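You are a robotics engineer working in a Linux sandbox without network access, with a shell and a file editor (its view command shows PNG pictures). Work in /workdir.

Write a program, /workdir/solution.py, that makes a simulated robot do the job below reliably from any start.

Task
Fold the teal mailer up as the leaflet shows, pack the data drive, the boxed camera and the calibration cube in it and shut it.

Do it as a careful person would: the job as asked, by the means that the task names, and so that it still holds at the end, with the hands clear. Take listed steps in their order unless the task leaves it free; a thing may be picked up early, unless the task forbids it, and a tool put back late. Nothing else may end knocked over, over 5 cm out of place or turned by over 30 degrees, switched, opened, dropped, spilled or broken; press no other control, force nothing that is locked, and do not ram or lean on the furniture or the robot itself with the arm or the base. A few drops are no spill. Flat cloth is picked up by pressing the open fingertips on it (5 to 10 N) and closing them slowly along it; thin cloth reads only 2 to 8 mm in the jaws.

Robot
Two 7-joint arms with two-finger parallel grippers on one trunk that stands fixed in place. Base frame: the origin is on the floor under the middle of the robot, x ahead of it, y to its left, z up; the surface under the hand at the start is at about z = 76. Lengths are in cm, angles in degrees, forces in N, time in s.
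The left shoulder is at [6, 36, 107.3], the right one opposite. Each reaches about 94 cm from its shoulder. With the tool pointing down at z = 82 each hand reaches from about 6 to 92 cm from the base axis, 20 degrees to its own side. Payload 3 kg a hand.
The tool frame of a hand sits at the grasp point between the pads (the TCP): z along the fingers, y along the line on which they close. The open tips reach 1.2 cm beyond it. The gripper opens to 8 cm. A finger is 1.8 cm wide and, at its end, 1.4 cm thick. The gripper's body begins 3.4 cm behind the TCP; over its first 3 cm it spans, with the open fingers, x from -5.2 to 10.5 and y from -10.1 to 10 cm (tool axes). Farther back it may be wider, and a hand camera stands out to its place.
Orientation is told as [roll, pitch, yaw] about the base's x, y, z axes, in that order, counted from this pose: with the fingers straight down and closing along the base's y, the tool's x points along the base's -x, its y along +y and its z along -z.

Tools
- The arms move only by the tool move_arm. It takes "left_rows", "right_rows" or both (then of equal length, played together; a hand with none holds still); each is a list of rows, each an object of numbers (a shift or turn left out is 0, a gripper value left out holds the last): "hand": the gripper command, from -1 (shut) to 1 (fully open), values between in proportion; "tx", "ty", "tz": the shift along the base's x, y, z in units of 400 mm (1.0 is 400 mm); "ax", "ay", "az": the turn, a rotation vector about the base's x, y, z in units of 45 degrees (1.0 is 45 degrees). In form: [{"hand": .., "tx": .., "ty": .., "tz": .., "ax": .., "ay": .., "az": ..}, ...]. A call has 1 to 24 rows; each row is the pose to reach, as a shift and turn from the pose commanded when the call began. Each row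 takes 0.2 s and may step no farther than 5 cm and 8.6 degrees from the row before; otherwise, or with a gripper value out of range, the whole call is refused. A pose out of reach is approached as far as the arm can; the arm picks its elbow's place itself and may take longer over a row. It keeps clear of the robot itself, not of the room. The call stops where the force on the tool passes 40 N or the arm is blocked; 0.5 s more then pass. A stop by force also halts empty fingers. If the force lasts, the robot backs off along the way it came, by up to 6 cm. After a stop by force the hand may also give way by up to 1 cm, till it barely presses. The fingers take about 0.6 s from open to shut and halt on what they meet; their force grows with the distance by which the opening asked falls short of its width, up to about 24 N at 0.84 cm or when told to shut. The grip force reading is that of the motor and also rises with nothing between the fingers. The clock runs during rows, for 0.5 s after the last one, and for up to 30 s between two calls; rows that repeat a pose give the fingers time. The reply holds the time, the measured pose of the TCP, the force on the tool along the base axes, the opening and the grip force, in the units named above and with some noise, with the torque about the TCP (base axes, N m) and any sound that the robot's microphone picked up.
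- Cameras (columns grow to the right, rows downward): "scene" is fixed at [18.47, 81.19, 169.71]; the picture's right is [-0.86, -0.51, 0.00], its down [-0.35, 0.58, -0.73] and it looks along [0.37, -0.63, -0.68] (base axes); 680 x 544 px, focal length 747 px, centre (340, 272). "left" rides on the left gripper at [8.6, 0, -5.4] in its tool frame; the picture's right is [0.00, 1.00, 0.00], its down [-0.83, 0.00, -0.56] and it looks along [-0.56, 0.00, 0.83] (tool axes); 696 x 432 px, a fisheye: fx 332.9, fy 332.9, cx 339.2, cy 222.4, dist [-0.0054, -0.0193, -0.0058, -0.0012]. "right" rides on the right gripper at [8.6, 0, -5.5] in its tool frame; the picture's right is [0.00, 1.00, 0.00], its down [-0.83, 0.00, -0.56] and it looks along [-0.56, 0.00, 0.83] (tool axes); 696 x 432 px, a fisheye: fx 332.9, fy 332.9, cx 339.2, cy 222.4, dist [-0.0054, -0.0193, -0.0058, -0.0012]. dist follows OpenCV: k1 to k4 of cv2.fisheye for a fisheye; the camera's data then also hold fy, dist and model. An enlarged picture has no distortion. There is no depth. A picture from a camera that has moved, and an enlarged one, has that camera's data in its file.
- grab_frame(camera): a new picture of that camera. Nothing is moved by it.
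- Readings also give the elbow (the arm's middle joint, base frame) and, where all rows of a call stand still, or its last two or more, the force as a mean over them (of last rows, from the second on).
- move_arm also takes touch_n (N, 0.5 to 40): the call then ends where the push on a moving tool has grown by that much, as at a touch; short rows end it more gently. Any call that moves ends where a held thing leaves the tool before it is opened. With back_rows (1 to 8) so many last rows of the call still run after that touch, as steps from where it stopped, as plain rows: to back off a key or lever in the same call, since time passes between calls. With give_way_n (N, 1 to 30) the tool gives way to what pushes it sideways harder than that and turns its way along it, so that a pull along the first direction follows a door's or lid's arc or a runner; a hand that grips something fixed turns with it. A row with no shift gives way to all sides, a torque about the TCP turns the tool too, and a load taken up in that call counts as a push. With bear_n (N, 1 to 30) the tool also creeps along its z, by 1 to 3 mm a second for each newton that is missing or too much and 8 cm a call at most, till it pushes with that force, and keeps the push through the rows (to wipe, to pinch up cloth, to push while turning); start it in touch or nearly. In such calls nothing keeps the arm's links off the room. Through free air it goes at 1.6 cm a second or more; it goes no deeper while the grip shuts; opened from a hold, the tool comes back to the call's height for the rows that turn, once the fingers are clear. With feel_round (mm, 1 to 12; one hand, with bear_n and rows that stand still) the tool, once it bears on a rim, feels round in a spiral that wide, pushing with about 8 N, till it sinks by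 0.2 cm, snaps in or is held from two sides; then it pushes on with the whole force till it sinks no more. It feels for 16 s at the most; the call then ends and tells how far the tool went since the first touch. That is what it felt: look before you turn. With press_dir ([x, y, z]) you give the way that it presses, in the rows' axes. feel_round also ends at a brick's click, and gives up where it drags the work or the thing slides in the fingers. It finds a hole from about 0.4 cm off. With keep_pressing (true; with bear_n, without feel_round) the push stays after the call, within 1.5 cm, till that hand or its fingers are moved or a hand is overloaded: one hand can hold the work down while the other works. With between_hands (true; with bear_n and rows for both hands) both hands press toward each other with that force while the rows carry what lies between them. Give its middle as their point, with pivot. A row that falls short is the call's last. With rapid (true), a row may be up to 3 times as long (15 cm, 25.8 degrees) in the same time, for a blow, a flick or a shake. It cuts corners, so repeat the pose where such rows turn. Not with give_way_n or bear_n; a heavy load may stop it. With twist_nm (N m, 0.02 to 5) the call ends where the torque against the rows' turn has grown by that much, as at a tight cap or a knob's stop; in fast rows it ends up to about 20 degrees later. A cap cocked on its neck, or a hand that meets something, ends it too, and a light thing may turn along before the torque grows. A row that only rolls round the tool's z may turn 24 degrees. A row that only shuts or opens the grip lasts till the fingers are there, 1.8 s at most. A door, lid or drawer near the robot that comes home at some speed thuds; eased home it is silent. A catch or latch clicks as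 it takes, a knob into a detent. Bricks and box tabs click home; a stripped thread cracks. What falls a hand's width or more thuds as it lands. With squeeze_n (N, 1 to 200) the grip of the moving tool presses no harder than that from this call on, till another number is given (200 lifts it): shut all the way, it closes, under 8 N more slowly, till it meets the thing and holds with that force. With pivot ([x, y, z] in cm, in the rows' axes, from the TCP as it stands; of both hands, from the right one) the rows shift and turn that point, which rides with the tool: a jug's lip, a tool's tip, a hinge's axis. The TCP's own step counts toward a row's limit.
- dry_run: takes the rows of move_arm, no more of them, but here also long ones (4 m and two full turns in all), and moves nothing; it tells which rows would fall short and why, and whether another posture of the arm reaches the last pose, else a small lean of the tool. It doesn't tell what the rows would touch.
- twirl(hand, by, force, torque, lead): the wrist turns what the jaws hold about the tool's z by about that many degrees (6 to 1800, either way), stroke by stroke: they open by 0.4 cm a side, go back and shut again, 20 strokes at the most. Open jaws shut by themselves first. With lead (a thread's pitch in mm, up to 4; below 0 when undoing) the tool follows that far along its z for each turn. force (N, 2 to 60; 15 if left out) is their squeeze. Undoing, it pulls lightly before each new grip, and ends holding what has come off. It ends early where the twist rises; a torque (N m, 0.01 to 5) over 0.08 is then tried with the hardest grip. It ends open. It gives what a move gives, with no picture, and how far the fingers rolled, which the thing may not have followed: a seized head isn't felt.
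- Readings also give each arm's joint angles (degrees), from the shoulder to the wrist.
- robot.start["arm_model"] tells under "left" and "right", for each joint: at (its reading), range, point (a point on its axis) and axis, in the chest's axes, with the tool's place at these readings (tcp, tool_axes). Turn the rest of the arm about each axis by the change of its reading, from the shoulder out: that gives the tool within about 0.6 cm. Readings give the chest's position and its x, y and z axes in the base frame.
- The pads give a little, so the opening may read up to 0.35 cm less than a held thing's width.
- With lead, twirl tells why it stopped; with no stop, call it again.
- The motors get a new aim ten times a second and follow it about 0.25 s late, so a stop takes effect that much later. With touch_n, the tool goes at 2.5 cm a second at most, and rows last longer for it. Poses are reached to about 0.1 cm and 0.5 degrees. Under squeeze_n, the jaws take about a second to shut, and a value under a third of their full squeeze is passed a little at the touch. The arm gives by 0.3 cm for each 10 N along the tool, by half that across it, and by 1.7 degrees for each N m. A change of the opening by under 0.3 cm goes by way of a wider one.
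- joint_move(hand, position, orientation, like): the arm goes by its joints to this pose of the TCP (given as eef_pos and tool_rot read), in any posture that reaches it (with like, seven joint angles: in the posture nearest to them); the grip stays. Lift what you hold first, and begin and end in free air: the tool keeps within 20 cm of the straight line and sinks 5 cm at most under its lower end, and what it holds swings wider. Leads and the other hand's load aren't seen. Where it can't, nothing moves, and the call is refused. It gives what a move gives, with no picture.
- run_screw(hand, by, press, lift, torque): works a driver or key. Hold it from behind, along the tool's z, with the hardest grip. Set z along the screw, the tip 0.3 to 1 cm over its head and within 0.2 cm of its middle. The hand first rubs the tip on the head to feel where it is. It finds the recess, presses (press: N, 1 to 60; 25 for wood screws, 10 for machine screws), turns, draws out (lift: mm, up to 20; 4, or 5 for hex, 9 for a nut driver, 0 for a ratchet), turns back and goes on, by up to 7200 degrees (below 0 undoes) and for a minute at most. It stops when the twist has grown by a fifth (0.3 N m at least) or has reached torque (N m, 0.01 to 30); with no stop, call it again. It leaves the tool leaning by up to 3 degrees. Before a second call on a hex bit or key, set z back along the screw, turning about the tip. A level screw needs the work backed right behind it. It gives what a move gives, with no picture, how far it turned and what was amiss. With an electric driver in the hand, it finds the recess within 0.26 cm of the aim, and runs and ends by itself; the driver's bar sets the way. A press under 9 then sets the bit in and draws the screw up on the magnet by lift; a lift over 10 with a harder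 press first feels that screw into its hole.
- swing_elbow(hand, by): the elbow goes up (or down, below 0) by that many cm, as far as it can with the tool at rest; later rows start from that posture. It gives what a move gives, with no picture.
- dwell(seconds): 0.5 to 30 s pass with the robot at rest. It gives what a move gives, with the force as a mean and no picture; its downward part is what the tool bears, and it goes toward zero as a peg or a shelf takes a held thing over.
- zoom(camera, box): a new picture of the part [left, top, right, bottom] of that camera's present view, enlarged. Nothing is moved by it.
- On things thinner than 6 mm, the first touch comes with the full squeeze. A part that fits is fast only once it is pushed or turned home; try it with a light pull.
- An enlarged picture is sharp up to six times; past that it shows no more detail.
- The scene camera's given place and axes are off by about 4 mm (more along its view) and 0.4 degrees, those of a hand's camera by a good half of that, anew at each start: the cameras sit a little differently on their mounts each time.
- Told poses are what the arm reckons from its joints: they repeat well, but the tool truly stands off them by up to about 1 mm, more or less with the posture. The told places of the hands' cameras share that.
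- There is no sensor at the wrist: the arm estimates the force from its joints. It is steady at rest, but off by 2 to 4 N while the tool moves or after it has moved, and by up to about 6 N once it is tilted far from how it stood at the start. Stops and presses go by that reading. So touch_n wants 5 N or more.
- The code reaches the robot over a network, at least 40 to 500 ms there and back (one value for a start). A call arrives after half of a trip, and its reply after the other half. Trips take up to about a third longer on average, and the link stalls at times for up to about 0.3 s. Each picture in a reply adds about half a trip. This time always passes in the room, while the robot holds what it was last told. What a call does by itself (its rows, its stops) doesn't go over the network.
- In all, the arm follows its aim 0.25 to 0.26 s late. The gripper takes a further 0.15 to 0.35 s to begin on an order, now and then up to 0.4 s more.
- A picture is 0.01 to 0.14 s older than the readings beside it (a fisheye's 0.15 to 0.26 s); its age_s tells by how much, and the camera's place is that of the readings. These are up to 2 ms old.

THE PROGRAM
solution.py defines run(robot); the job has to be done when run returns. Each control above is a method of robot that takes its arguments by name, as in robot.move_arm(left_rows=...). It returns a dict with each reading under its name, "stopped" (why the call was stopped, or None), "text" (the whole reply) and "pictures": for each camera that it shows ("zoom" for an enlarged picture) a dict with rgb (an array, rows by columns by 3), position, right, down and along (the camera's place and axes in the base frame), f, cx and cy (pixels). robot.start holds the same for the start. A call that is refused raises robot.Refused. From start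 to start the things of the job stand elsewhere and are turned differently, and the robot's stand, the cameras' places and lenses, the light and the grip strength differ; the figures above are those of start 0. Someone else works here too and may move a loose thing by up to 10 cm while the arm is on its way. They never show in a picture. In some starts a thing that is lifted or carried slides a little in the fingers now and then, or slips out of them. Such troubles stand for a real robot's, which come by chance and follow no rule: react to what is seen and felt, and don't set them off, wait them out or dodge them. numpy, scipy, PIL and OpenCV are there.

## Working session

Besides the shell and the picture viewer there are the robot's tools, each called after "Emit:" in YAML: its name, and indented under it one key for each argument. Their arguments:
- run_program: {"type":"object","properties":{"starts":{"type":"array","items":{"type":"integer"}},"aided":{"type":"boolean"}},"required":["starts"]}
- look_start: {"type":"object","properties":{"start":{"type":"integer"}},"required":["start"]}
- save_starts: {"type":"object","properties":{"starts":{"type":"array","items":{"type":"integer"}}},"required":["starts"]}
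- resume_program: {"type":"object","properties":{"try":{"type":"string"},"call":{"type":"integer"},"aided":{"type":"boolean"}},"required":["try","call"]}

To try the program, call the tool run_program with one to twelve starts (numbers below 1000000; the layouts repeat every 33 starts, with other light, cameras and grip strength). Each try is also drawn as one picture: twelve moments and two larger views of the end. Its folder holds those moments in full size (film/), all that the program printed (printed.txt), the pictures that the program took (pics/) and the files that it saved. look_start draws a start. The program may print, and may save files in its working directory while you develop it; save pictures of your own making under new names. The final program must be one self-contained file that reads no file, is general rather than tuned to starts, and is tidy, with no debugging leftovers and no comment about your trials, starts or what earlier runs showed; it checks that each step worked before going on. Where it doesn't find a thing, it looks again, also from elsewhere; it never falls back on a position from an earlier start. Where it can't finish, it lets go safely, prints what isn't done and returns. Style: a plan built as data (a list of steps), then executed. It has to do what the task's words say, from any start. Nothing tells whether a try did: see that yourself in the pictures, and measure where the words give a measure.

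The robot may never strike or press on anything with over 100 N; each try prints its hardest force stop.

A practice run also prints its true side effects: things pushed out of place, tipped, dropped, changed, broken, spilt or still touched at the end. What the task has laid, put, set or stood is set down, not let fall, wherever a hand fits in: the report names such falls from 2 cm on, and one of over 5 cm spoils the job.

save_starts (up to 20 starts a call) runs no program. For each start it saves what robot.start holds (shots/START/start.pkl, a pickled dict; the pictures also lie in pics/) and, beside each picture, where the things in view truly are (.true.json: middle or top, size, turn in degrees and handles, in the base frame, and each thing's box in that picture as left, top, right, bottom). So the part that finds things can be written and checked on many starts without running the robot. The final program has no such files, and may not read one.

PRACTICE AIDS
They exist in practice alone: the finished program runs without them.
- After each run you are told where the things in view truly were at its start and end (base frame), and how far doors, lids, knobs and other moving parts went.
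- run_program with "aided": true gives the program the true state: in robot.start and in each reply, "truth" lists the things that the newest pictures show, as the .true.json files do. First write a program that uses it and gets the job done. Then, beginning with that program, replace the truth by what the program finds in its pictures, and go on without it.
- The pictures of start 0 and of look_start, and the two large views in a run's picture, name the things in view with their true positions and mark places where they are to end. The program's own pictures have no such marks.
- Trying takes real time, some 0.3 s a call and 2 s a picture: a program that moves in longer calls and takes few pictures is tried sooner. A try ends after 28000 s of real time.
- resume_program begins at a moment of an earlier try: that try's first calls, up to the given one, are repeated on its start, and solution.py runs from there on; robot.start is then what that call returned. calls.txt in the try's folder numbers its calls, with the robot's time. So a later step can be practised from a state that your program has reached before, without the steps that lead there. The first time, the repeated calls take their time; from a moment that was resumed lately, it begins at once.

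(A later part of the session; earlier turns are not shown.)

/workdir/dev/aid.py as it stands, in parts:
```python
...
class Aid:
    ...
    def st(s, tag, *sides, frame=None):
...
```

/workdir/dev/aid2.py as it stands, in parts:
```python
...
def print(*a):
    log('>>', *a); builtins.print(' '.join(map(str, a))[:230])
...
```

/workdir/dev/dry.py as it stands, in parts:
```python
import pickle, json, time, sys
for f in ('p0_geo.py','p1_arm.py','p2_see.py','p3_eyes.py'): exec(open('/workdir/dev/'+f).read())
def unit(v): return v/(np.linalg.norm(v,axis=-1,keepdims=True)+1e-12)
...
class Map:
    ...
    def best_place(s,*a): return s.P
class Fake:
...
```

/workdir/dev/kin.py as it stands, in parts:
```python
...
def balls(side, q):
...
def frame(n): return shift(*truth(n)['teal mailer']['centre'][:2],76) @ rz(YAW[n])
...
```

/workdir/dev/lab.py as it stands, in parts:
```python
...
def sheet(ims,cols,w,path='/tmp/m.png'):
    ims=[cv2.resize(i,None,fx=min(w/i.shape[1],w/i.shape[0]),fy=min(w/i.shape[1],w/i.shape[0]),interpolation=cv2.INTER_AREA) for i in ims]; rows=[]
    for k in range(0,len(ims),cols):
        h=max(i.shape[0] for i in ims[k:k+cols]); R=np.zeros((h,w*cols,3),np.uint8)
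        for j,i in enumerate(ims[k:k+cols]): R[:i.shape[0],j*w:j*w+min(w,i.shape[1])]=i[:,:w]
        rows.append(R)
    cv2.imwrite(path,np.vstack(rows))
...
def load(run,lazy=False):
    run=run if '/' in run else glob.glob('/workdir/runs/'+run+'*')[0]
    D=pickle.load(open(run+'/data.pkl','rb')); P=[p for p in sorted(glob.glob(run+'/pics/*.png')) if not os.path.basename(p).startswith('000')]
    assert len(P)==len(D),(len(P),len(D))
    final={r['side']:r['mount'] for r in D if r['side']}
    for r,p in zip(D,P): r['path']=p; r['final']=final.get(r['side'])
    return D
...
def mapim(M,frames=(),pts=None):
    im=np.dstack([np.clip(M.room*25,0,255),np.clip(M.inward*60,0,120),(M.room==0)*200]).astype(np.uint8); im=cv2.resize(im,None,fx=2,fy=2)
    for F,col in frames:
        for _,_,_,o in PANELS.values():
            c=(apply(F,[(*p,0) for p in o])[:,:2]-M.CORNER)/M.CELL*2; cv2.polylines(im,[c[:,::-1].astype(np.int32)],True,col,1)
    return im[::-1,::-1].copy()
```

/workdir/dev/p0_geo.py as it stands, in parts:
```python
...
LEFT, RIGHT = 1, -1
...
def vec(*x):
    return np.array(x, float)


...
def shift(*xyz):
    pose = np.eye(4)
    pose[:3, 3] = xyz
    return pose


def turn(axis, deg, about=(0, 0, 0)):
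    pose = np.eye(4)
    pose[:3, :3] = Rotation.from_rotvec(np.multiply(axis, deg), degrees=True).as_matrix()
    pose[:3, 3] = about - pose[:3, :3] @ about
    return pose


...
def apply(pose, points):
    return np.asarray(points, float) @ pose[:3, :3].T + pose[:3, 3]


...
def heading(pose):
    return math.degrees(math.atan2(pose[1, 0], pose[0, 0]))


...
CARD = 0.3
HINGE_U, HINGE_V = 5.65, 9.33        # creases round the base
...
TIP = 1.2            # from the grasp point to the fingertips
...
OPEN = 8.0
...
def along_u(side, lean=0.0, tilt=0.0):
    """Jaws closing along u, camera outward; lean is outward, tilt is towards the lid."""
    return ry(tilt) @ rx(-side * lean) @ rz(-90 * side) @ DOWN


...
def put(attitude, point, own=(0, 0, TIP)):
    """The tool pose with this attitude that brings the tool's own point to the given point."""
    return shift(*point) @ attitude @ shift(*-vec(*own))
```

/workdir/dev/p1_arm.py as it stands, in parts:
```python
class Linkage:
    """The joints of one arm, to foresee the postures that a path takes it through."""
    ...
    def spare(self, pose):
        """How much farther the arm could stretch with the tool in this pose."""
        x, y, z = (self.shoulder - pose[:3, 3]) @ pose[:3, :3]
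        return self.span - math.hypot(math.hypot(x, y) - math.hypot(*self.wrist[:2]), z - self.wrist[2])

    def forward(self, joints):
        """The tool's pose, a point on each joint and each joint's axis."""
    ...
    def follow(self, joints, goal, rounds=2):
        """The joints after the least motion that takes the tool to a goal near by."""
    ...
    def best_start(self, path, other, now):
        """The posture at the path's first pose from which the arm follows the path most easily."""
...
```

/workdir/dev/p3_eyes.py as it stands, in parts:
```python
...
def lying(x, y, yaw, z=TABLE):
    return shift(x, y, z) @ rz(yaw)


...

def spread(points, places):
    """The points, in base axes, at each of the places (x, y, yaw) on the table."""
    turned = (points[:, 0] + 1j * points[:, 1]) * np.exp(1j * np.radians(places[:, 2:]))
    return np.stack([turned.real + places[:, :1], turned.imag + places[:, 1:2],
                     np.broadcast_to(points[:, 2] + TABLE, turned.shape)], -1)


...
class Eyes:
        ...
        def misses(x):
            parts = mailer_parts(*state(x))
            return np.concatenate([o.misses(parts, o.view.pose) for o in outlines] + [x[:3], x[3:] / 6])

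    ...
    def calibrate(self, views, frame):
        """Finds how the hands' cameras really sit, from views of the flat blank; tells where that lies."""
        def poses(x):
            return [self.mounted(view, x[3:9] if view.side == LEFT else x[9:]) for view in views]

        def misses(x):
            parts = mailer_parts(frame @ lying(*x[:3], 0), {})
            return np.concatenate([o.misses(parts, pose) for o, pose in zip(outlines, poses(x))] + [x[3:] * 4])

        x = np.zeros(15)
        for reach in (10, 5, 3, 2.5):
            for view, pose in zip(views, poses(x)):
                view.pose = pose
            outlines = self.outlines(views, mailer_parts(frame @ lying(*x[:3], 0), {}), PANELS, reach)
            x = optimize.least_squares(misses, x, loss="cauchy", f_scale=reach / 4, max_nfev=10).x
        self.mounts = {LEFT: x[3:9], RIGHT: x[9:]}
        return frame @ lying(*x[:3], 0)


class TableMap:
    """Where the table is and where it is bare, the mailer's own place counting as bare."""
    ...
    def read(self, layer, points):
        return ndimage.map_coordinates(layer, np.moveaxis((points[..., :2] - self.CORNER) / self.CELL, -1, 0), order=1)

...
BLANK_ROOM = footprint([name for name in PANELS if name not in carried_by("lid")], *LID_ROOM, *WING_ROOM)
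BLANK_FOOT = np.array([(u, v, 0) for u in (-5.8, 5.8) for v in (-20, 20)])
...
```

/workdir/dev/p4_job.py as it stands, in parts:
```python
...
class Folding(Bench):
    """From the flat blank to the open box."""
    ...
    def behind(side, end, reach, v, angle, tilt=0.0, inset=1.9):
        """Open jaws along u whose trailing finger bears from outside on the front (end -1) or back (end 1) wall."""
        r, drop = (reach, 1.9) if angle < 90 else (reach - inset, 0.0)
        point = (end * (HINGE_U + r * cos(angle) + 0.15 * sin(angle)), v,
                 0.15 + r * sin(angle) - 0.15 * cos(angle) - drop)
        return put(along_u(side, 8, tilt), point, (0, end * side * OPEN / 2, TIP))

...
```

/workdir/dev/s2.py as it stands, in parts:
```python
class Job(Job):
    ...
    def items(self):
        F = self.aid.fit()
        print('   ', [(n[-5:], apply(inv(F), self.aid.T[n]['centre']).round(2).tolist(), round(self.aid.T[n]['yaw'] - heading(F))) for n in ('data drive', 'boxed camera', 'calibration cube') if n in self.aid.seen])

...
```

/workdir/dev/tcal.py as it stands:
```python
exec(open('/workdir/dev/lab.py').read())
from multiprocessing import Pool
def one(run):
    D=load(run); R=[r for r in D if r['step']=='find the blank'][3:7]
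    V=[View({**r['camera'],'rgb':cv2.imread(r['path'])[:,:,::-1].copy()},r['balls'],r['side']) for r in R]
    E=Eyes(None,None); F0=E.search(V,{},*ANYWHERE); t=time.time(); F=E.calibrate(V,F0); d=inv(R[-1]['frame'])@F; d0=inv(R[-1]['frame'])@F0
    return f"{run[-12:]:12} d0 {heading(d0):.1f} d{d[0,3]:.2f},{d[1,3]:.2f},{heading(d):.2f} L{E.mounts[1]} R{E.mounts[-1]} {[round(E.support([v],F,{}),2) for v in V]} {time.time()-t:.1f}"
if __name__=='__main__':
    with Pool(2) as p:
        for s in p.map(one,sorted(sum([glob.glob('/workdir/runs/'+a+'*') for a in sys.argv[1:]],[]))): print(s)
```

```bash
cd /workdir/dev; python - <<'E'
s=open('p3_eyes.py').read()
s=s.replace('''            return np.concatenate([o.misses(parts, pose) for o, pose in zip(outlines, poses(x))] + [x[3:] * 4])
''','''            off = np.concatenate([o.misses(parts, pose) for o, pose in zip(outlines, poses(x))])
            return np.r_[softened(off, reach / 4), x[3:] * WPRIOR]
''')
s=s.replace('''            x = optimize.least_squares(misses, x, loss="cauchy", f_scale=reach / 4, max_nfev=10).x
''','''            x = optimize.least_squares(misses, x, max_nfev=10).x
''')
s=s.replace('''def spread(points''','''def softened(misses, scale):
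    """Misses, with those far beyond the scale counting for little."""
    return np.sign(misses) * scale * np.sqrt(np.log1p((misses / scale) ** 2))


def spread(points''')
open('p3_eyes.py','w').write(s)
E
export OMP_NUM_THREADS=1; sed -i 's/\[round(E.support(\[v\],F,{}),2) for v in V\]/np.array([E.support([v],F,{}) for v in V])/' tcal.py
for w in "(4,4,4,4,4,4)" "(4,4,4,8,8,8)" "(8,8,5,12,12,12)"; do echo "WPRIOR=np.tile($w,2)" > /tmp/w.py; sed "s#^from multi#exec(open('/tmp/w.py').read())\nfrom multi#" tcal.py > /tmp/tcal.py; echo $w; python /tmp/tcal.py 060 061_start15 062 | cut -c1-150; done
```

```text
(4,4,4,4,4,4)
s/060_start2 d0 0.1 d0.06,-0.05,-0.03 L[ 0.23  0.01  0.19 -0.18 -0.02 -0.11] R[-0.26 -0.12  0.12 -0.06 -0.06  0.06] [0.93 0.98 0.89 0.93] 0.6
/061_start15 d0 -0.3 d-0.16,0.17,-0.19 L[ 0.1   0.16 -0.15 -0.31 -0.18 -0.  ] R[-0.03 -0.01 -0.06 -0.01 -0.01 -0.02] [0.96 0.94 0.97 0.93] 0.6
s/062_start1 d0 -0.3 d-0.07,-0.06,-0.05 L[-0.05  0.11 -0.52 -0.05  0.12  0.01] R[ 0.1   0.11 -0.4  -0.13 -0.08  0.2 ] [0.95 0.95 0.92 0.89] 0.6
/062_start12 d0 -0.1 d0.05,-0.02,-0.23 L[ 0.12  0.21 -0.2  -0.24 -0.11  0.06] R[-0.02 -0.07 -0.04  0.15 -0.19 -0.02] [0.95 0.86 0.94 0.9 ] 0.6
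/062_start17 d0 -0.1 d0.08,0.00,0.03 L[ 0.15 -0.05 -0.01  0.07  0.   -0.16] R[-0.1  -0.15  0.19 -0.17  0.23  0.22] [0.97 0.94 0.96 0.94] 0.6
s/062_start3 d0 -0.7 d0.03,0.24,0.85 L[ 0.09  0.12  0.21  0.13  0.65 -0.79] R[ 0.05  0.14  0.41 -0.02  0.6  -0.97] [0.97 0.96 0.95 0.91] 0.7
s/062_start6 d0 0.4 d0.09,-0.02,0.16 L[ 0.23  0.24  0.4  -0.12 -0.15 -0.11] R[ 0.05 -0.26  0.38  0.25  0.11  0.15] [0.9  0.97 0.88 0.94] 0.7
s/062_start9 d0 -0.7 d0.08,-0.04,0.13 L[ 0.    0.15  0.02 -0.18  0.02 -0.1 ] R[ 0.02  0.06  0.22 -0.07  0.18 -0.1 ] [0.86 0.93 0.87 0.9 ] 0.7
(4,4,4,8,8,8)
s/060_start2 d0 0.1 d0.06,-0.05,-0.03 L[ 0.22  0.06  0.19 -0.12 -0.   -0.1 ] R[-0.27 -0.1   0.12 -0.04 -0.05  0.06] [0.94 0.98 0.88 0.93] 0.7
/061_start15 d0 -0.3 d-0.16,0.17,-0.16 L[ 0.05  0.25 -0.13 -0.21 -0.12 -0.01] R[-0.04 -0.01 -0.06 -0.01  0.01 -0.04] [0.96 0.94 0.97 0.93] 0.6
s/062_start1 d0 -0.3 d-0.07,-0.06,0.00 L[-0.03  0.12 -0.52 -0.03  0.11 -0.04] R[ 0.1   0.15 -0.4  -0.09 -0.05  0.14] [0.95 0.95 0.92 0.89] 0.6
/062_start12 d0 -0.1 d0.04,-0.02,-0.18 L[ 0.09  0.27 -0.19 -0.16 -0.07  0.02] R[-0.07 -0.09 -0.04  0.11 -0.14 -0.04] [0.95 0.86 0.94 0.9 ] 0.6
/062_start17 d0 -0.1 d0.08,0.00,-0.00 L[ 0.14 -0.07 -0.01  0.04  0.01 -0.12] R[-0.01 -0.11  0.2  -0.13  0.14  0.19] [0.97 0.94 0.96 0.94] 0.6
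s/062_start3 d0 -0.7 d0.05,0.23,0.18 L[ 0.3   0.1   0.21  0.09  0.22 -0.22] R[ 0.23  0.07  0.34 -0.01  0.21 -0.47] [0.96 0.94 0.93 0.89] 0.7
s/062_start6 d0 0.4 d0.08,-0.02,0.18 L[ 0.16  0.26  0.41 -0.08 -0.08 -0.09] R[ 0.11 -0.35  0.37  0.15  0.07  0.1 ] [0.9  0.97 0.88 0.94] 0.7
s/062_start9 d0 -0.7 d0.08,-0.04,0.03 L[ 0.02  0.21  0.02 -0.12 -0.03 -0.02] R[ 0.07  0.08  0.22 -0.05  0.09 -0.03] [0.86 0.93 0.86 0.9 ] 0.7
(8,8,5,12,12,12)
s/060_start2 d0 0.1 d0.06,-0.05,-0.04 L[ 0.17  0.08  0.19 -0.1   0.04 -0.06] R[-0.24 -0.08  0.12 -0.01 -0.08  0.04] [0.94 0.98 0.88 0.92] 0.6
/061_start15 d0 -0.3 d-0.16,0.17,-0.15 L[ 0.01  0.26 -0.12 -0.18 -0.08  0.01] R[-0.04 -0.   -0.06 -0.01  0.01 -0.04] [0.96 0.94 0.96 0.93] 0.6
s/062_start1 d0 -0.3 d-0.07,-0.07,0.02 L[-0.    0.12 -0.52 -0.03  0.09 -0.06] R[ 0.09  0.14 -0.39 -0.08 -0.03  0.12] [0.95 0.95 0.92 0.89] 0.6
/062_start12 d0 -0.1 d0.04,-0.02,-0.16 L[ 0.06  0.27 -0.18 -0.15 -0.03  0.01] R[-0.09 -0.1  -0.04  0.1  -0.11 -0.04] [0.95 0.86 0.94 0.9 ] 0.6
/062_start17 d0 -0.1 d0.08,0.00,-0.00 L[ 0.11 -0.07 -0.01  0.04  0.04 -0.09] R[ 0.04 -0.07  0.2  -0.08  0.08  0.15] [0.97 0.95 0.96 0.94] 0.6
s/062_start3 d0 -0.7 d0.05,0.23,-0.01 L[ 0.3   0.05  0.21  0.04  0.14 -0.04] R[ 0.23  0.04  0.31 -0.01  0.14 -0.28] [0.96 0.94 0.92 0.89] 0.7
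s/062_start6 d0 0.4 d0.08,-0.02,0.19 L[ 0.1   0.24  0.41 -0.11 -0.02 -0.06] R[ 0.11 -0.34  0.36  0.15  0.06  0.08] [0.9  0.97 0.88 0.94] 0.7
s/062_start9 d0 -0.7 d0.07,-0.03,0.01 L[ 0.    0.21  0.03 -0.12 -0.02 -0.  ] R[ 0.09  0.08  0.21 -0.05  0.08 -0.01] [0.86 0.93 0.87 0.9 ] 0.8
```

```bash
cd /workdir/dev; sed -i 's/x\[3:\] \* WPRIOR/x[3:] * np.tile((5, 5, 5, 12, 12, 12), 2)/' p3_eyes.py; cat > /tmp/a.py <<'E'
exec(open('/workdir/dev/lab.py').read())
for run in ('062_start3','062_start12','062_start9','062_start17'):
    print(run); print(''.join(open('/workdir/runs/'+run+'/calls.txt').readlines()[34:37])[:900])
E
python /tmp/a.py; ls ../runs/062_start3 ../runs/062_start3/film; cat kin.py | head -50
```

```text
062_start3
35 73.5 s move_arm
36 76.4 s move_arm
37 77.6 s move_arm

062_start12
35 57.6 s move_arm
36 58.4 s move_arm
37 59.7 s move_arm

062_start9
35 78.3 s move_arm
36 79.5 s move_arm
37 88.5 s dwell

062_start17
35 61.0 s move_arm
36 64.5 s move_arm
37 65.3 s move_arm

../runs/062_start3:
calls.txt
data.pkl
film
film.png
log.txt
pics
printed.txt
snaps.pkl
solution.py
states.pkl

../runs/062_start3/film:
00_0s.png
01_7s.png
02_22s.png
03_31s.png
04_42s.png
05_54s.png
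06_69s.png
07_82s.png
08_95s.png
09_101s.png
10_115s.png
11_126s.png
import pickle, json
from p0_geo import *
M = pickle.load(open('../shots/0/start.pkl','rb'))['arm_model']
def fk(side, q):
    m = M[NAME[side]]; T = shift(0,0,107.3); Ts = []
    for i in range(7):
        T = T @ turn(m['axis'][i], q[i]-m['at'][i], vec(*m['point'][i])); Ts.append(T)
    E = np.eye(4); E[:3,:3] = np.array(m['tool_axes']).T; E[:3,3] = m['tcp']
    P = [apply(Ts[i], m['point'][i]) for i in range(7)]
    return T @ E, P, [Ts[i][:3,:3] @ m['axis'][i] for i in range(7)]
def ik(side, pose, q0=None, swing=0.0):
    m = M[NAME[side]]; lo, hi = np.array(m['range']).T
    def res(q):
        T, P, _ = fk(side, q); n = np.cross(P[4]-P[0], (0,0,1)); n /= np.linalg.norm(n)
        return np.r_[(T-pose)[:3,3], rotvec(T, pose)*0.3, 0.03*((P[3]-P[0]) @ n + side*swing)]
    best = None
    for q7 in ([None] if q0 is not None else [-120,0,100]):
        q = np.array(q0 if q7 is None else [side*20,20,0,110,0,50,q7], float)
        r = optimize.least_squares(res, np.clip(q, lo+1, hi-1), bounds=(lo,hi), xtol=1e-4, ftol=1e-4, max_nfev=40)
        if best is None or r.cost < best.cost: best = r
        if r.cost < 1e-3: break
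    return best.x, np.linalg.norm(best.fun[:6])
def balls(side, q):
    T, P, A = fk(side, q); z = T[:3,2]; out = []
    fore = A[4] * np.sign(A[4] @ (P[4]-P[3])); e = P[4] - 38.4*fore
    for k in np.linspace(0,1,9): out.append((e + k*(P[4]-e), 6.0))
    for k in np.linspace(0.45,1,5):
        out.append((e + k*(P[4]-e) + 7*A[5]*SGN[side], 5.0))
    out.append((P[3], 7))
    top = T[:3,3] - 20.7*z
    for k in np.linspace(0,1,3): out.append((P[4] + k*(top-P[4]), 5.5))
    for d in (12,16,24,26): out.append((T[:3,3]-d*z, 4.8))
    return np.array([o[0] for o in out]), np.array([o[1] for o in out])
SGN = {1:-1, -1:-1}
def clear(ql, qr):
    a, ra = balls(1, ql); b, rb = balls(-1, qr)
    return (np.linalg.norm(a[:,None]-b[None], axis=2) - ra[:,None] - rb[None]).min()
def reach(side, pose):
    top = pose[:3,3] - 20.7*pose[:3,2]; d = top - vec(6,36*side,107.3); z = pose[:3,2]
    r = d - (d@z)*z; w = top - 8.8*r/np.linalg.norm(r)
    return 71.8 - np.linalg.norm(w - vec(6,36*side,107.3))
YAW=[-15.41,-30.71,4.87,-23.28,1.01,-30.18,4.56,-24.89,-5.11,4.74,-7.3,3.88,4.12,9.5,-38.35,1.33,-7.63,18.09,0.29,-30.47]
def truth(n):
    T={}
    for cam in ('scene','left','right'):
        for t in json.load(open(f'../shots/{n}/pics/000_{cam}.true.json'))['things']: T[t['name']]=t
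    return T
def frame(n): return shift(*truth(n)['teal mailer']['centre'][:2],76) @ rz(YAW[n])
def pair(F, poses):
    q = {s: ik(s, F @ p) for s, p in poses.items()}
```

View /workdir/runs/062_start3/film.png

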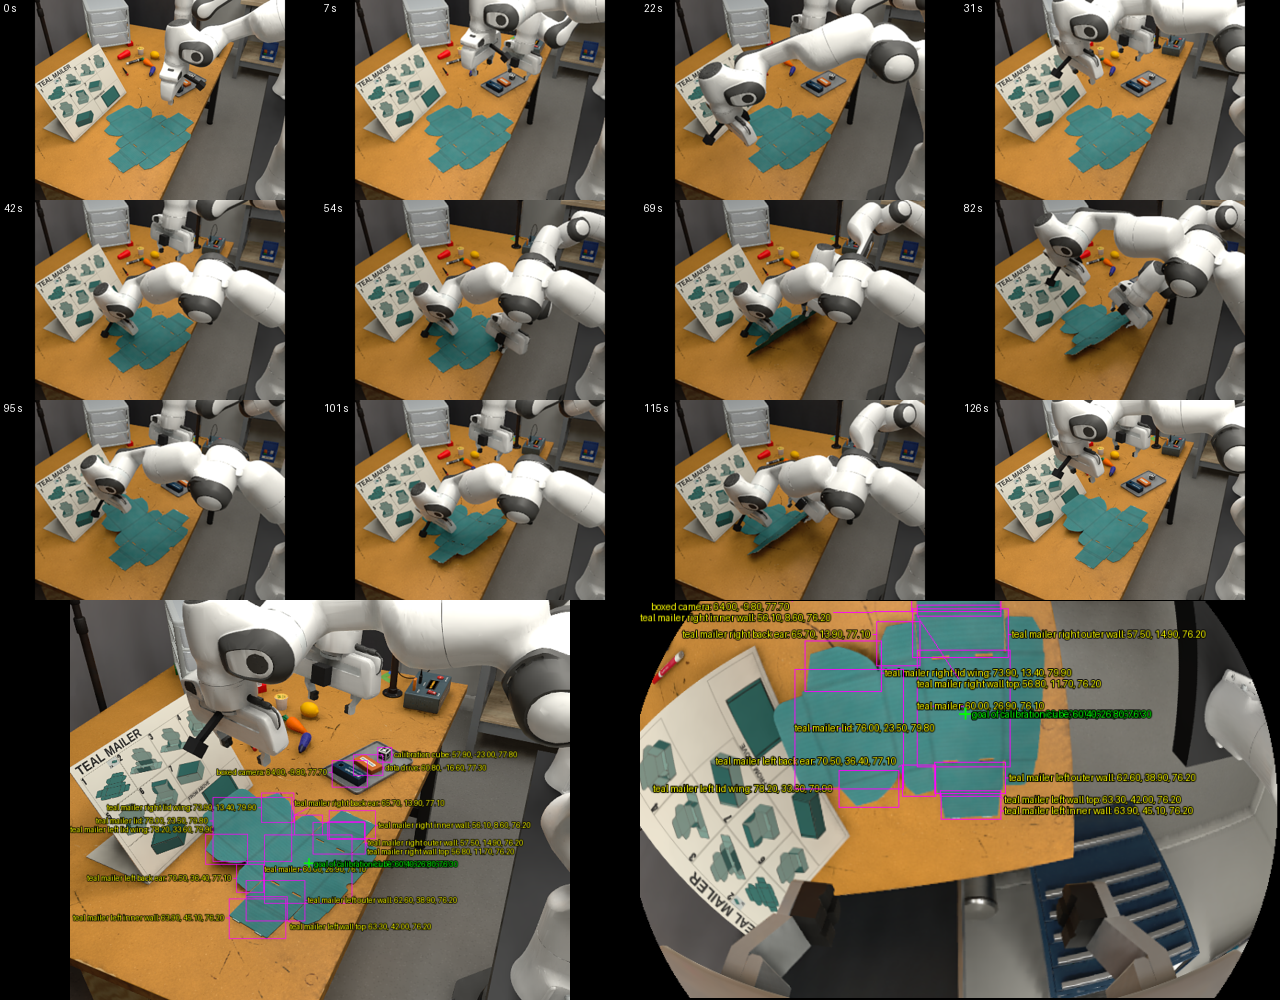

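```bash
cd /workdir/dev; cat > /tmp/a.py <<'E'
exec(open('/workdir/dev/dry.py').read())
sys.path.insert(0,'/workdir/dev')
from kin import frame,truth
Eyes=Eyes0
hinge=vec(HINGE_U,0,CARD/2)
def clear(K,ql,qr):
    a,ra=K[1].balls(ql); b,rb=K[-1].balls(qr); D=np.linalg.norm(a[:,None]-b[None],axis=2)-ra[:,None]-rb[None]; i=np.unravel_index(D.argmin(),D.shape); return round(D.min(),1),i
for n in (3,12,4,1):
    R=Fake(n); F=frame(n); K=R.K; s=-1
    print('start',n, 'right spare at lid', [round(K[-1].spare(F@put(along_u(-1,l),(14.2,v,0.6))),1) for l,v in ((20,-4.5),(30,-6),(40,-6.5))])
    for lean,pl,pv in ((22,20,4.5),(22,30,6),(22,40,6.5)):
        v=s*2.8
        def hook(angle,gap=OPEN):
            edge=apply(turn((0,1,0),angle,hinge),(-11.43,v,0)); return put(along_u(s,lean,-24),edge,(0,-s*gap/2,TIP-2.2))
        path=[F@hook(a) for a in (12,20,30,40,46,56,66)]+[F@hook(66,CARD)]
        _,qr=K[-1].best_start(path,K[1].balls(R.q[1]),R.q[-1])
        Q=[]
        for p in path: qr=K[-1].follow(qr,p,6); Q.append(qr)
        P=F@put(along_u(1,pl),(14.2,pv,0.6)); seen=[]
        for seed in Linkage.SEEDS:
            ql=K[1].follow(vec(*seed),P,20)
            if np.linalg.norm((K[1].forward(ql)[0]-P)[:3,3])>0.1 or any(abs(ql-x).max()<8 for x in seen): continue
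            seen.append(ql); print('  ',pl,pv,ql.round(0),[float(clear(K,ql,q)[0]) for q in Q],tuple(map(int,clear(K,ql,Q[-2])[1])))
E
OMP_NUM_THREADS=1 python /tmp/a.py
```

```text
start 3 right spare at lid [np.float64(0.5), np.float64(3.8), np.float64(5.5)]
   20 4.5 [  20.   54.  -24.   85.   45.   61. -137.] [3.1, 0.9, -1.6, -3.9, -4.9, -5.7, -5.0, -5.8] (3, 10)
   20 4.5 [   3.   50.   -1.   86.   25.   54. -128.] [5.0, 3.1, 1.0, -0.6, -1.3, -1.5, -1.1, -1.7] (4, 11)
   20 4.5 [ -16.   53.   21.   87.    2.   51. -115.] [6.8, 5.4, 3.9, 2.9, 2.6, 2.1, 2.1, 2.2] (5, 12)
   20 4.5 [ -31.   60.   41.   86.  -21.   53. -103.] [8.5, 7.5, 6.4, 5.5, 5.1, 4.8, 4.9, 4.7] (6, 12)
   20 4.5 [-44.  77.  63.  84. -51.  64. -90.] [10.1, 9.0, 8.0, 7.5, 7.4, 7.6, 7.4, 7.5] (7, 14)
   20 4.5 [-47.  86.  72.  83. -62.  70. -86.] [10.1, 9.3, 8.4, 8.1, 8.1, 8.1, 8.0, 8.1] (7, 14)
   20 4.5 [-40.  71.  56.  85. -41.  59. -93.] [9.7, 8.6, 7.5, 7.0, 6.8, 6.8, 6.8, 6.7] (7, 14)
   30 6 [  13.   58.  -21.   76.   48.   71. -140.] [3.8, 1.8, -0.4, -2.0, -2.5, -2.4, -1.4, -2.8] (3, 10)
   30 6 [  -2.   55.    1.   78.   30.   64. -132.] [6.1, 4.5, 2.8, 1.7, 1.4, 1.4, 2.1, 1.3] (4, 11)
   30 6 [ -20.   58.   24.   79.    7.   60. -122.] [8.2, 7.0, 5.9, 5.3, 5.2, 5.2, 5.3, 5.1] (5, 12)
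   30 6 [ -33.   66.   43.   79.  -15.   61. -110.] [10.0, 9.1, 8.5, 8.0, 7.8, 7.6, 8.0, 7.5] (5, 12)
   30 6 [-44.  81.  65.  77. -42.  69. -98.] [11.5, 10.8, 10.2, 9.9, 9.8, 10.1, 10.4, 9.9] (5, 15)
   30 6 [-47.  90.  75.  76. -56.  75. -93.] [11.5, 10.9, 10.4, 10.4, 10.5, 10.9, 10.6, 10.7] (5, 15)
   40 6.5 [   7.   63.  -18.   68.   51.   82. -141.] [3.8, 2.2, 0.5, -0.3, -0.4, 0.1, 1.3, -0.3] (2, 10)
   40 6.5 [  -7.   61.    2.   69.   34.   75. -135.] [6.3, 4.9, 3.6, 3.0, 3.0, 3.5, 4.5, 3.2] (3, 11)
   40 6.5 [ -22.   64.   26.   70.   12.   70. -125.] [8.8, 7.8, 7.0, 6.8, 6.9, 7.2, 7.8, 7.0] (4, 12)
   40 6.5 [ -34.   72.   45.   70.   -9.   69. -115.] [10.6, 10.0, 9.5, 9.3, 9.2, 9.5, 10.3, 9.3] (5, 12)
   40 6.5 [ -43.   85.   66.   69.  -35.   75. -104.] [11.8, 11.4, 11.0, 10.9, 11.1, 11.5, 11.6, 11.5] (4, 15)
   40 6.5 [-46.  95.  78.  68. -49.  81. -99.] [11.8, 11.5, 11.2, 11.4, 11.7, 11.5, 11.7, 11.4] (4, 15)
   40 6.5 [ -37.   76.   52.   70.  -17.   71. -112.] [11.1, 10.7, 10.2, 9.9, 9.9, 10.3, 11.0, 10.1] (4, 15)
start 12 right spare at lid [np.float64(-13.8), np.float64(-11.7), np.float64(-10.5)]
   20 4.5 [  14.   62.  -27.   70.   52.   61. -116.] [6.6, 5.6, 4.6, 3.8, 3.3, 2.9, 3.1, 2.9] (6, 12)
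   20 4.5 [  -0.   58.   -5.   72.   31.   53. -108.] [9.0, 7.6, 6.2, 5.3, 5.1, 5.2, 5.1, 5.0] (6, 12)
   20 4.5 [-16.  60.  17.  73.   8.  49. -98.] [10.2, 9.0, 7.8, 7.1, 6.9, 7.2, 6.9, 7.0] (7, 14)
   20 4.5 [-29.  65.  36.  73. -16.  50. -86.] [10.9, 10.5, 9.5, 9.0, 8.9, 9.2, 8.9, 9.1] (7, 14)
   20 4.5 [-41.  80.  61.  71. -48.  59. -73.] [10.9, 11.5, 11.4, 11.1, 11.1, 10.9, 10.6, 11.2] (9, 13)
   20 4.5 [-38.  75.  53.  72. -39.  56. -76.] [10.9, 11.5, 11.0, 10.6, 10.6, 10.7, 10.4, 10.8] (9, 13)
   20 4.5 [-45.  88.  71.  70. -61.  65. -70.] [10.9, 11.5, 11.9, 11.7, 11.7, 11.2, 10.9, 11.4] (9, 13)
   20 4.5 [  -9.   58.    7.   73.   18.   50. -103.] [9.6, 8.3, 7.0, 6.3, 6.1, 6.3, 6.1, 6.1] (7, 14)
   30 6 [   7.   63.  -23.   68.   58.   66. -122.] [9.5, 8.6, 7.9, 7.3, 7.0, 6.7, 7.0, 6.7] (5, 12)
   30 6 [  -6.   60.   -2.   70.   38.   58. -116.] [12.0, 10.9, 9.8, 9.2, 9.0, 8.9, 9.0, 8.8] (6, 12)
   30 6 [ -22.   62.   21.   71.   14.   53. -106.] [13.1, 12.2, 11.3, 10.8, 10.7, 11.0, 10.7, 10.8] (7, 14)
   30 6 [-34.  69.  40.  71. -10.  52. -94.] [13.4, 13.6, 12.9, 12.6, 12.6, 12.9, 12.6, 12.8] (7, 14)
   30 6 [-45.  84.  64.  69. -42.  59. -81.] [13.4, 13.9, 14.7, 14.6, 14.7, 14.9, 14.7, 15.0] (7, 14)
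   30 6 [-48.  92.  75.  68. -56.  65. -77.] [13.4, 13.9, 14.8, 15.2, 15.4, 15.5, 15.4, 15.6] (7, 14)
   30 6 [ -15.   61.   11.   71.   25.   55. -110.] [12.6, 11.6, 10.6, 10.0, 9.9, 10.1, 10.0, 10.0] (7, 14)
   40 6.5 [   2.   66.  -20.   64.   63.   72. -126.] [11.8, 11.1, 10.5, 9.9, 9.7, 9.8, 10.1, 9.7] (5, 12)
   40 6.5 [ -11.   63.    1.   66.   44.   64. -121.] [14.5, 13.6, 12.8, 12.1, 11.8, 11.7, 12.0, 11.7] (5, 12)
   40 6.5 [ -26.   66.   25.   68.   20.   58. -112.] [15.0, 14.7, 14.0, 13.7, 13.7, 14.0, 13.8, 13.9] (7, 14)
   40 6.5 [ -38.   74.   44.   68.   -4.   56. -101.] [15.0, 15.6, 15.4, 15.3, 15.4, 15.6, 15.4, 15.7] (7, 14)
   40 6.5 [-47.  88.  66.  67. -35.  61. -88.] [15.0, 15.6, 16.5, 17.1, 17.3, 17.3, 17.3, 17.5] (7, 14)
   40 6.5 [-50.  97.  78.  65. -50.  67. -83.] [15.0, 15.6, 16.5, 17.5, 18.0, 18.0, 18.0, 18.1] (7, 14)
   40 6.5 [ -20.   64.   15.   67.   31.   60. -116.] [15.0, 14.2, 13.4, 13.1, 13.0, 13.1, 13.1, 13.0] (6, 14)
   40 6.5 [-43.  80.  56.  68. -20.  58. -94.] [15.0, 15.6, 16.3, 16.3, 16.4, 16.5, 16.4, 16.7] (7, 14)
start 4 right spare at lid [np.float64(-4.1), np.float64(-1.7), np.float64(-0.3)]
   20 4.5 [  21.   46.  -26.  101.   54.   50. -128.] [8.0, 6.4, 4.6, 3.0, 2.3, 1.8, 1.3, 1.8] (5, 12)
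   20 4.5 [   0.   42.   -2.  103.   34.   41. -118.] [9.2, 7.6, 5.9, 4.6, 4.1, 3.8, 3.9, 3.7] (6, 12)
   20 4.5 [ -22.   44.   21.  105.   10.   35. -103.] [10.6, 9.2, 7.8, 6.8, 6.5, 6.5, 6.6, 6.3] (7, 14)
   20 4.5 [-40.  52.  40. 104. -18.  36. -86.] [10.9, 11.3, 10.2, 9.5, 9.3, 9.5, 9.4, 9.4] (7, 14)
   20 4.5 [-57.  72.  62. 101. -54.  50. -66.] [10.9, 11.5, 12.4, 12.5, 12.0, 11.5, 11.1, 11.7] (10, 13)
   20 4.5 [-53.  64.  55. 102. -43.  44. -71.] [10.9, 11.5, 12.3, 11.8, 11.6, 11.1, 10.8, 11.3] (9, 13)
   20 4.5 [-62.  82.  70. 100. -66.  58. -61.] [10.9, 11.5, 12.4, 12.8, 12.4, 11.8, 11.1, 12.1] (10, 13)
   20 4.5 [ -10.   42.    8.  104.   24.   38. -112.] [9.8, 8.2, 6.6, 5.4, 5.0, 4.9, 5.1, 4.8] (6, 12)
   30 6 [  14.   47.  -23.   99.   60.   57. -135.] [10.8, 9.2, 7.5, 6.2, 5.7, 5.2, 4.9, 5.2] (5, 12)
   30 6 [  -6.   44.    1.  100.   42.   47. -127.] [12.2, 10.8, 9.4, 8.3, 7.9, 7.7, 7.7, 7.6] (6, 12)
   30 6 [ -29.   47.   25.  102.   18.   40. -113.] [13.4, 12.2, 11.1, 10.3, 10.1, 10.0, 10.2, 10.0] (7, 14)
   30 6 [-47.  57.  45. 103. -11.  39. -96.] [13.4, 13.9, 13.4, 12.9, 12.8, 13.1, 12.9, 12.9] (7, 14)
   30 6 [-62.  77.  64. 100. -47.  50. -75.] [13.4, 13.9, 14.8, 15.8, 16.0, 15.8, 15.7, 16.0] (9, 13)
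   30 6 [   1.   44.   -8.  100.   49.   51. -130.] [11.9, 10.5, 9.0, 7.9, 7.4, 7.1, 6.8, 7.1] (5, 12)
   30 6 [-59.  71.  59. 101. -39.  46. -79.] [13.4, 13.9, 14.8, 15.4, 15.4, 15.5, 15.4, 15.6] (9, 13)
   30 6 [-66.  88.  72.  99. -61.  58. -70.] [13.4, 13.9, 14.8, 15.8, 16.4, 16.2, 15.8, 16.4] (11, 13)
   30 6 [ -16.   44.   11.  101.   33.   44. -122.] [12.6, 11.3, 10.0, 9.0, 8.7, 8.5, 8.8, 8.5] (6, 12)
   40 6.5 [   8.   49.  -21.   96.   65.   66. -140.] [12.6, 11.3, 9.8, 8.7, 8.3, 7.9, 7.9, 7.9] (4, 11)
   40 6.5 [ -12.   46.    3.   97.   48.   55. -134.] [14.7, 13.6, 12.4, 11.5, 11.2, 11.0, 10.6, 11.0] (5, 12)
   40 6.5 [ -35.   51.   29.   99.   24.   46. -121.] [15.0, 14.8, 13.8, 13.3, 13.1, 13.1, 13.3, 13.1] (7, 14)
   40 6.5 [ -52.   62.   48.  100.   -5.   43. -103.] [15.0, 15.6, 15.9, 15.6, 15.6, 15.9, 15.7, 15.8] (7, 14)
   40 6.5 [-65.  82.  66.  98. -40.  51. -83.] [15.0, 15.6, 16.5, 17.5, 18.1, 18.6, 18.6, 18.8] (7, 14)
   40 6.5 [  -3.   47.   -7.   96.   55.   59. -137.] [14.4, 13.2, 11.9, 10.9, 10.6, 9.9, 9.5, 10.0] (5, 12)
   40 6.5 [-69.  94.  74.  96. -55.  59. -77.] [15.0, 15.6, 16.5, 17.5, 18.1, 18.6, 18.7, 18.9] (13, 14)
   40 6.5 [ -20.   47.   12.   98.   41.   51. -130.] [15.0, 13.9, 12.8, 12.0, 11.8, 11.6, 11.8, 11.6] (5, 12)
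   40 6.5 [-60.  72.  58.  99. -24.  46. -92.] [15.0, 15.6, 16.5, 17.2, 17.3, 17.5, 17.3, 17.6] (7, 14)
start 1 right spare at lid [np.float64(13.6), np.float64(16.9), np.float64(18.4)]
   20 4.5 [  30.   38.  -22.  114.   45.   48. -145.] [7.2, 5.5, 3.4, 1.4, 0.2, -2.0, -3.5, -1.7] (3, 10)
   20 4.5 [   6.   35.    3.  115.   26.   41. -134.] [8.8, 6.9, 4.7, 2.8, 1.9, 1.0, 0.2, 1.1] (4, 10)
   20 4.5 [ -19.   39.   27.  117.    2.   37. -118.] [9.2, 7.6, 5.7, 4.3, 3.7, 3.4, 3.2, 3.3] (6, 12)
   20 4.5 [ -38.   49.   46.  116.  -25.   40. -100.] [10.3, 8.9, 7.5, 6.6, 6.3, 6.3, 6.3, 6.2] (6, 12)
   20 4.5 [-55.  71.  65. 112. -57.  55. -82.] [10.9, 10.7, 9.8, 9.3, 9.2, 9.5, 9.2, 9.4] (7, 14)
   20 4.5 [  15.   35.   -6.  115.   34.   43. -139.] [8.4, 6.7, 4.5, 2.5, 1.5, -0.0, -1.1, 0.2] (4, 10)
   20 4.5 [-51.  63.  60. 113. -48.  50. -87.] [10.9, 10.3, 9.2, 8.6, 8.5, 8.7, 8.5, 8.6] (7, 14)
   20 4.5 [-59.  81.  72. 111. -67.  64. -78.] [10.9, 11.1, 10.2, 9.9, 9.9, 10.2, 9.9, 10.1] (7, 14)
   30 6 [  23.   41.  -20.  107.   48.   60. -150.] [9.4, 7.5, 5.4, 3.4, 2.1, 0.3, -0.9, 0.5] (3, 10)
   30 6 [   1.   39.    4.  109.   32.   51. -141.] [11.1, 9.8, 7.7, 5.7, 4.8, 3.6, 3.0, 3.7] (3, 10)
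   30 6 [ -24.   43.   29.  110.    8.   46. -126.] [12.0, 10.6, 9.1, 8.0, 7.6, 7.2, 6.7, 7.3] (5, 12)
   30 6 [ -42.   55.   48.  110.  -18.   48. -109.] [12.9, 11.8, 10.7, 10.0, 9.9, 9.9, 9.8, 9.8] (6, 12)
   30 6 [-57.  76.  66. 107. -48.  60. -91.] [13.4, 13.4, 12.7, 12.5, 12.5, 12.8, 12.5, 12.8] (7, 14)
   30 6 [  10.   39.   -6.  108.   38.   54. -145.] [10.5, 9.0, 6.9, 4.8, 3.7, 2.2, 1.5, 2.5] (3, 10)
   30 6 [-61.  87.  73. 106. -60.  68. -86.] [13.4, 13.8, 13.3, 13.2, 13.3, 13.4, 13.3, 13.4] (7, 14)
   40 6.5 [  17.   45.  -19.  101.   51.   71. -153.] [10.4, 8.8, 6.4, 4.2, 3.0, 1.5, 0.7, 1.7] (2, 10)
   40 6.5 [  -3.   43.    4.  103.   35.   62. -145.] [12.6, 11.0, 9.0, 7.2, 6.4, 5.5, 5.2, 5.4] (2, 10)
   40 6.5 [ -27.   48.   31.  104.   13.   55. -131.] [14.3, 13.1, 11.8, 10.7, 10.3, 9.8, 9.4, 9.8] (5, 12)
   40 6.5 [ -45.   60.   50.  104.  -11.   55. -116.] [15.0, 14.2, 13.3, 12.9, 12.6, 12.3, 12.5, 12.3] (5, 12)
   40 6.5 [-57.  80.  67. 102. -40.  64. -98.] [15.0, 15.5, 15.1, 14.9, 14.9, 14.9, 15.1, 14.8] (6, 14)
   40 6.5 [   6.   43.   -5.  102.   42.   65. -148.] [11.7, 10.2, 7.9, 6.0, 5.0, 3.8, 3.4, 3.9] (2, 10)
   40 6.5 [-61.  92.  75. 101. -54.  73. -92.] [15.0, 15.6, 15.6, 15.5, 15.5, 15.5, 15.4, 15.5] (5, 15)
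   40 6.5 [ 46.  64. -57.  99.  80.  94. 119.] [2.3, 0.7, -1.2, -3.8, -5.3, -6.9, -8.8, -6.9] (1, 10)
```

```bash
cd /workdir/dev; grep -n -A14 "stand the back wall" ../runs/062_start9/log.txt | cut -c1-220 | head -24; cat > /tmp/a.py <<'E'
exec(open('/workdir/dev/dry.py').read())
exec(open('/workdir/dev/lab.py').read())
R=Fake(9); K=R.K
def at(angle, inset=1.9,v=-1,lean=8,tilt=0): return Folding.behind(LEFT, 1, 21.85, v, angle, tilt, inset)
for P in ((61.25,9.06,-1.2),(61,15,0),(61,21,0),(61,15,8),(58,9,0),(53,9,0)):
    F=lying(*P); print(P,[round(K[1].spare(F@shift(0,0,z)@at(a,v=v,tilt=t)),1) for v,t in ((-1,0),(3,0),(3,-10)) for a,z in ((21,14),(21,0),(40,0),(60,0))])
ims=[]
for n in (9,12,3,1):
    S=pickle.load(open(f'/workdir/runs/062_start{n}/states.pkl','rb')); st=[v for k,v in S.items() if 'break' in k][0]
    M=TableMap.__new__(TableMap); M.__dict__.update(st['map']); F=st['job'][0]; P=M.best_place(F,BLANK_ROOM,BLANK_FOOT); print(n,P[:2,3],heading(P))
    ims.append(mapim(M,[(F,(0,255,0)),(P,(0,255,255))]))
sheet(ims,2,580)
E
OMP_NUM_THREADS=1 python /tmp/a.py
```

```text
69:===== stand the back wall up
70-#77 177s back_wall joint L[2 11.5 37.8] F[1 -1 2] g8.00 q6:70 R[-0.1 -18.3  1.4] F[2 1 20] g8.00 q6:51 | F=86 B=28 Lfe?-7 Rfe=-7 | d-0.10,-0.00,-1.9
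71-#78 180s back_wall L[20.8 -0 23 ] F[2 1 1] g8.00 q6:86 R[-0.1 -18.3  1.4] F[2 -0 20] g8.00 q6:51 | F=86 B=28 Lfe?-7 Rfe=-7 | d-0.10,-0.00,-1.9 left hand out of reach, approached as far as the arm can: row 8 (row 8: th
72:>> stand the back wall up: left hand out of reach, approached as far as the arm can: row 8 (row 8: the arm is stretched; short by 2.0 cm and 0.0 degrees)
73-#79 181s let_go L[20.8 -0 23.1] F[2 1 1] g8.00 q6:86 | F=86 B=28 Lfe?-7 Rfe=-7 | d-0.10,-0.00,-1.9
74-#80 183s let_go L[20.6 0.3 24.8] F[1 -1 -1] g8.00 q6:84 | F=86 B=28 Lfe?-7 Rfe=-7 | d-0.10,-0.00,-1.9 left hand out of reach, approached as far as the arm can: row 2 (row 2: the arm is stretched; short by 1.8 cm and 0
75-#81 184s let_go L[20.4 0.4 25.6] F[-0 -1 -1] g8.00 q6:87 | F=86 B=28 Lfe?-7 Rfe=-7 | d-0.10,-0.00,-1.9 left hand out of reach, approached as far as the arm can: row 1 (row 1: the arm is stretched; short by 1.8 cm and 
76-#82 185s let_go R[-0.1 -18.3  1.4] F[2 0 20] g8.00 q6:51 | F=86 B=28 Lfe?-7 Rfe=-7 | d-0.10,-0.00,-1.9
77-#83 187s let_go R[-0.3 -19.5  7.3] F[1 0 -2] g8.00 q6:55 | F=86 B=28 Lfe?-7 Rfe=-7 | d-0.20,-0.05,-1.7
78-#84 189s let_go R[-0.2 -19.4 29.9] F[2 0 -0] g8.00 q6:74 | F?86 B=28 Lfe?-7 Rfe=-7 | d-0.19,-0.05,-1.7
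79-#85 192s look L[3 11.5 37.9] F[2 -1 -1] g8.00 q6:71 R[ 3.1 -11.5 37.8] F[0 -1 -0] g8.00 q6:85 | F=86 B?28 Lfe=-7 Rfe=-7 | d-0.20,-0.06,-1.6
80-#88 197s press R[ 0 -20.3 14.4] F[1 1 1] g8.00 q6:59 | F=86 B=28 Lfe?-7 Rfe=-7 | d-0.05,0.05,-1.8
81-#89 199s press R[ 0.1 -20.3 14.4] F[0 0 -1] g8.00 q6:59 | F=86 B=28 Lfe?-7 Rfe=-7 | d-0.05,0.05,-1.8
82-#91 201s press R[ 0 -18.3  2.3] F[0 0 -1] g8.00 q6:51 | F=86 B=28 Lfe?-7 Rfe=-7 | d-0.05,0.05,-1.8
83-#92 204s press R[ 0.1 -18.4  1.5] F[1 -1 1] g8.00 q6:50 | F=86 B=28 Lfe?-7 Rfe=-7 | d-0.05,0.05,-1.8 STOP stopped in row 5 (right hand): the force on the tool changed by as much as was asked; the commanded pose now l
84-#93 205s press R[ 0.1 -18.4  1.4] F[-3 -4 19] g8.00 q6:50 | F=86 B=28 Lfe?-7 Rfe=-7 | d-0.05,0.05,-1.8
85-#94 208s back_wall L[20.9 -0.1 22.9] F[0 -1 -1] g8.00 q6:84 R[ 0.1 -18.4  1.4] F[-4 -3 20] g8.00 q6:50 | F=86 B=28 Lfe?-7 Rfe=-7 | d-0.05,0.05,-1.8 left hand out of reach, approached as far as the arm can: row 7 (row 
86:>> stand the back wall up: left hand out of reach, approached as far as the arm can: row 7 (row 7: the arm is stretched; short by 1.7 cm and 0.0 degrees)
87-#95 209s let_go L[20.9 -0.1 22.9] F[1 -1 -1] g8.00 q6:84 | F=86 B=28 Lfe?-7 Rfe=-7 | d-0.05,0.05,-1.8
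88-#96 210s let_go L[20.7 0.2 24.7] F[2 1 0] g8.00 q6:87 | F=86 B=28 Lfe?-7 Rfe=-7 | d-0.05,0.05,-1.8 left hand out of reach, approached as far as the arm can: row 2 (row 2: the arm is stretched; short by 1.8 cm and 0.0 
89-#97 212s let_go L[20.5 0.3 25.5] F[2 -1 -1] g8.00 q6:86 | F=86 B=28 Lfe?-7 Rfe=-7 | d-0.05,0.05,-1.8 left hand out of reach, approached as far as the arm can: row 1 (row 1: the arm is stretched; short by 1.8 cm and 0.
90-#98 213s let_go R[ 0.1 -18.4  1.4] F[-4 -4 20] g8.00 q6:50 | F=86 B=28 Lfe?-7 Rfe=-7 | d-0.05,0.05,-1.8
91-#99 214s let_go R[ 0 -19.4  7.5] F[2 -0 -2] g8.00 q6:53 | F=86 B=28 Lfe?-7 Rfe=-7 | d-0.05,0.05,-1.8
92-#100 217s let_go R[ 0 -19.3 29.2] F[2 0 -2] g8.00 q6:72 | F?86 B=28 Lfe?-7 Rfe=-7 | d-0.05,0.05,-1.8
(61.25, 9.06, -1.2) [np.float64(-1.4), np.float64(-0.8), np.float64(2.7), np.float64(7.8), np.float64(-0.3), np.float64(0.3), np.float64(3.8), np.float64(9.0), np.float64(3.4), np.float64(3.5), np.float64(7.3), np.float64(12.6)]
(61, 15, 0) [np.float64(0.6), np.float64(1.2), np.float64(4.8), np.float64(10.0), np.float64(1.5), np.float64(2.1), np.float64(5.7), np.float64(11.0), np.float64(5.2), np.float64(5.4), np.float64(9.2), np.float64(14.7)]
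(61, 21, 0) [np.float64(1.8), np.float64(2.5), np.float64(6.1), np.float64(11.4), np.float64(2.4), np.float64(3.0), np.float64(6.7), np.float64(12.0), np.float64(6.2), np.float64(6.3), np.float64(10.2), np.float64(15.8)]
(61, 15, 8) [np.float64(1.8), np.float64(2.4), np.float64(5.9), np.float64(10.9), np.float64(3.0), np.float64(3.6), np.float64(7.2), np.float64(12.3), np.float64(6.7), np.float64(6.8), np.float64(10.6), np.float64(15.8)]
(58, 9, 0) [np.float64(1.8), np.float64(2.4), np.float64(5.9), np.float64(11.0), np.float64(3.0), np.float64(3.6), np.float64(7.2), np.float64(12.3), np.float64(6.7), np.float64(6.8), np.float64(10.6), np.float64(15.9)]
(53, 9, 0) [np.float64(6.5), np.float64(7.1), np.float64(10.6), np.float64(15.6), np.float64(7.8), np.float64(8.4), np.float64(11.9), np.float64(17.0), np.float64(11.4), np.float64(11.5), np.float64(15.3), np.float64(20.6)]
9 [61.  9.] 0.0
12 [55. 22.] 0.0
3 [53. 17.] 0.0
1 [47. 21.] 0.0
```

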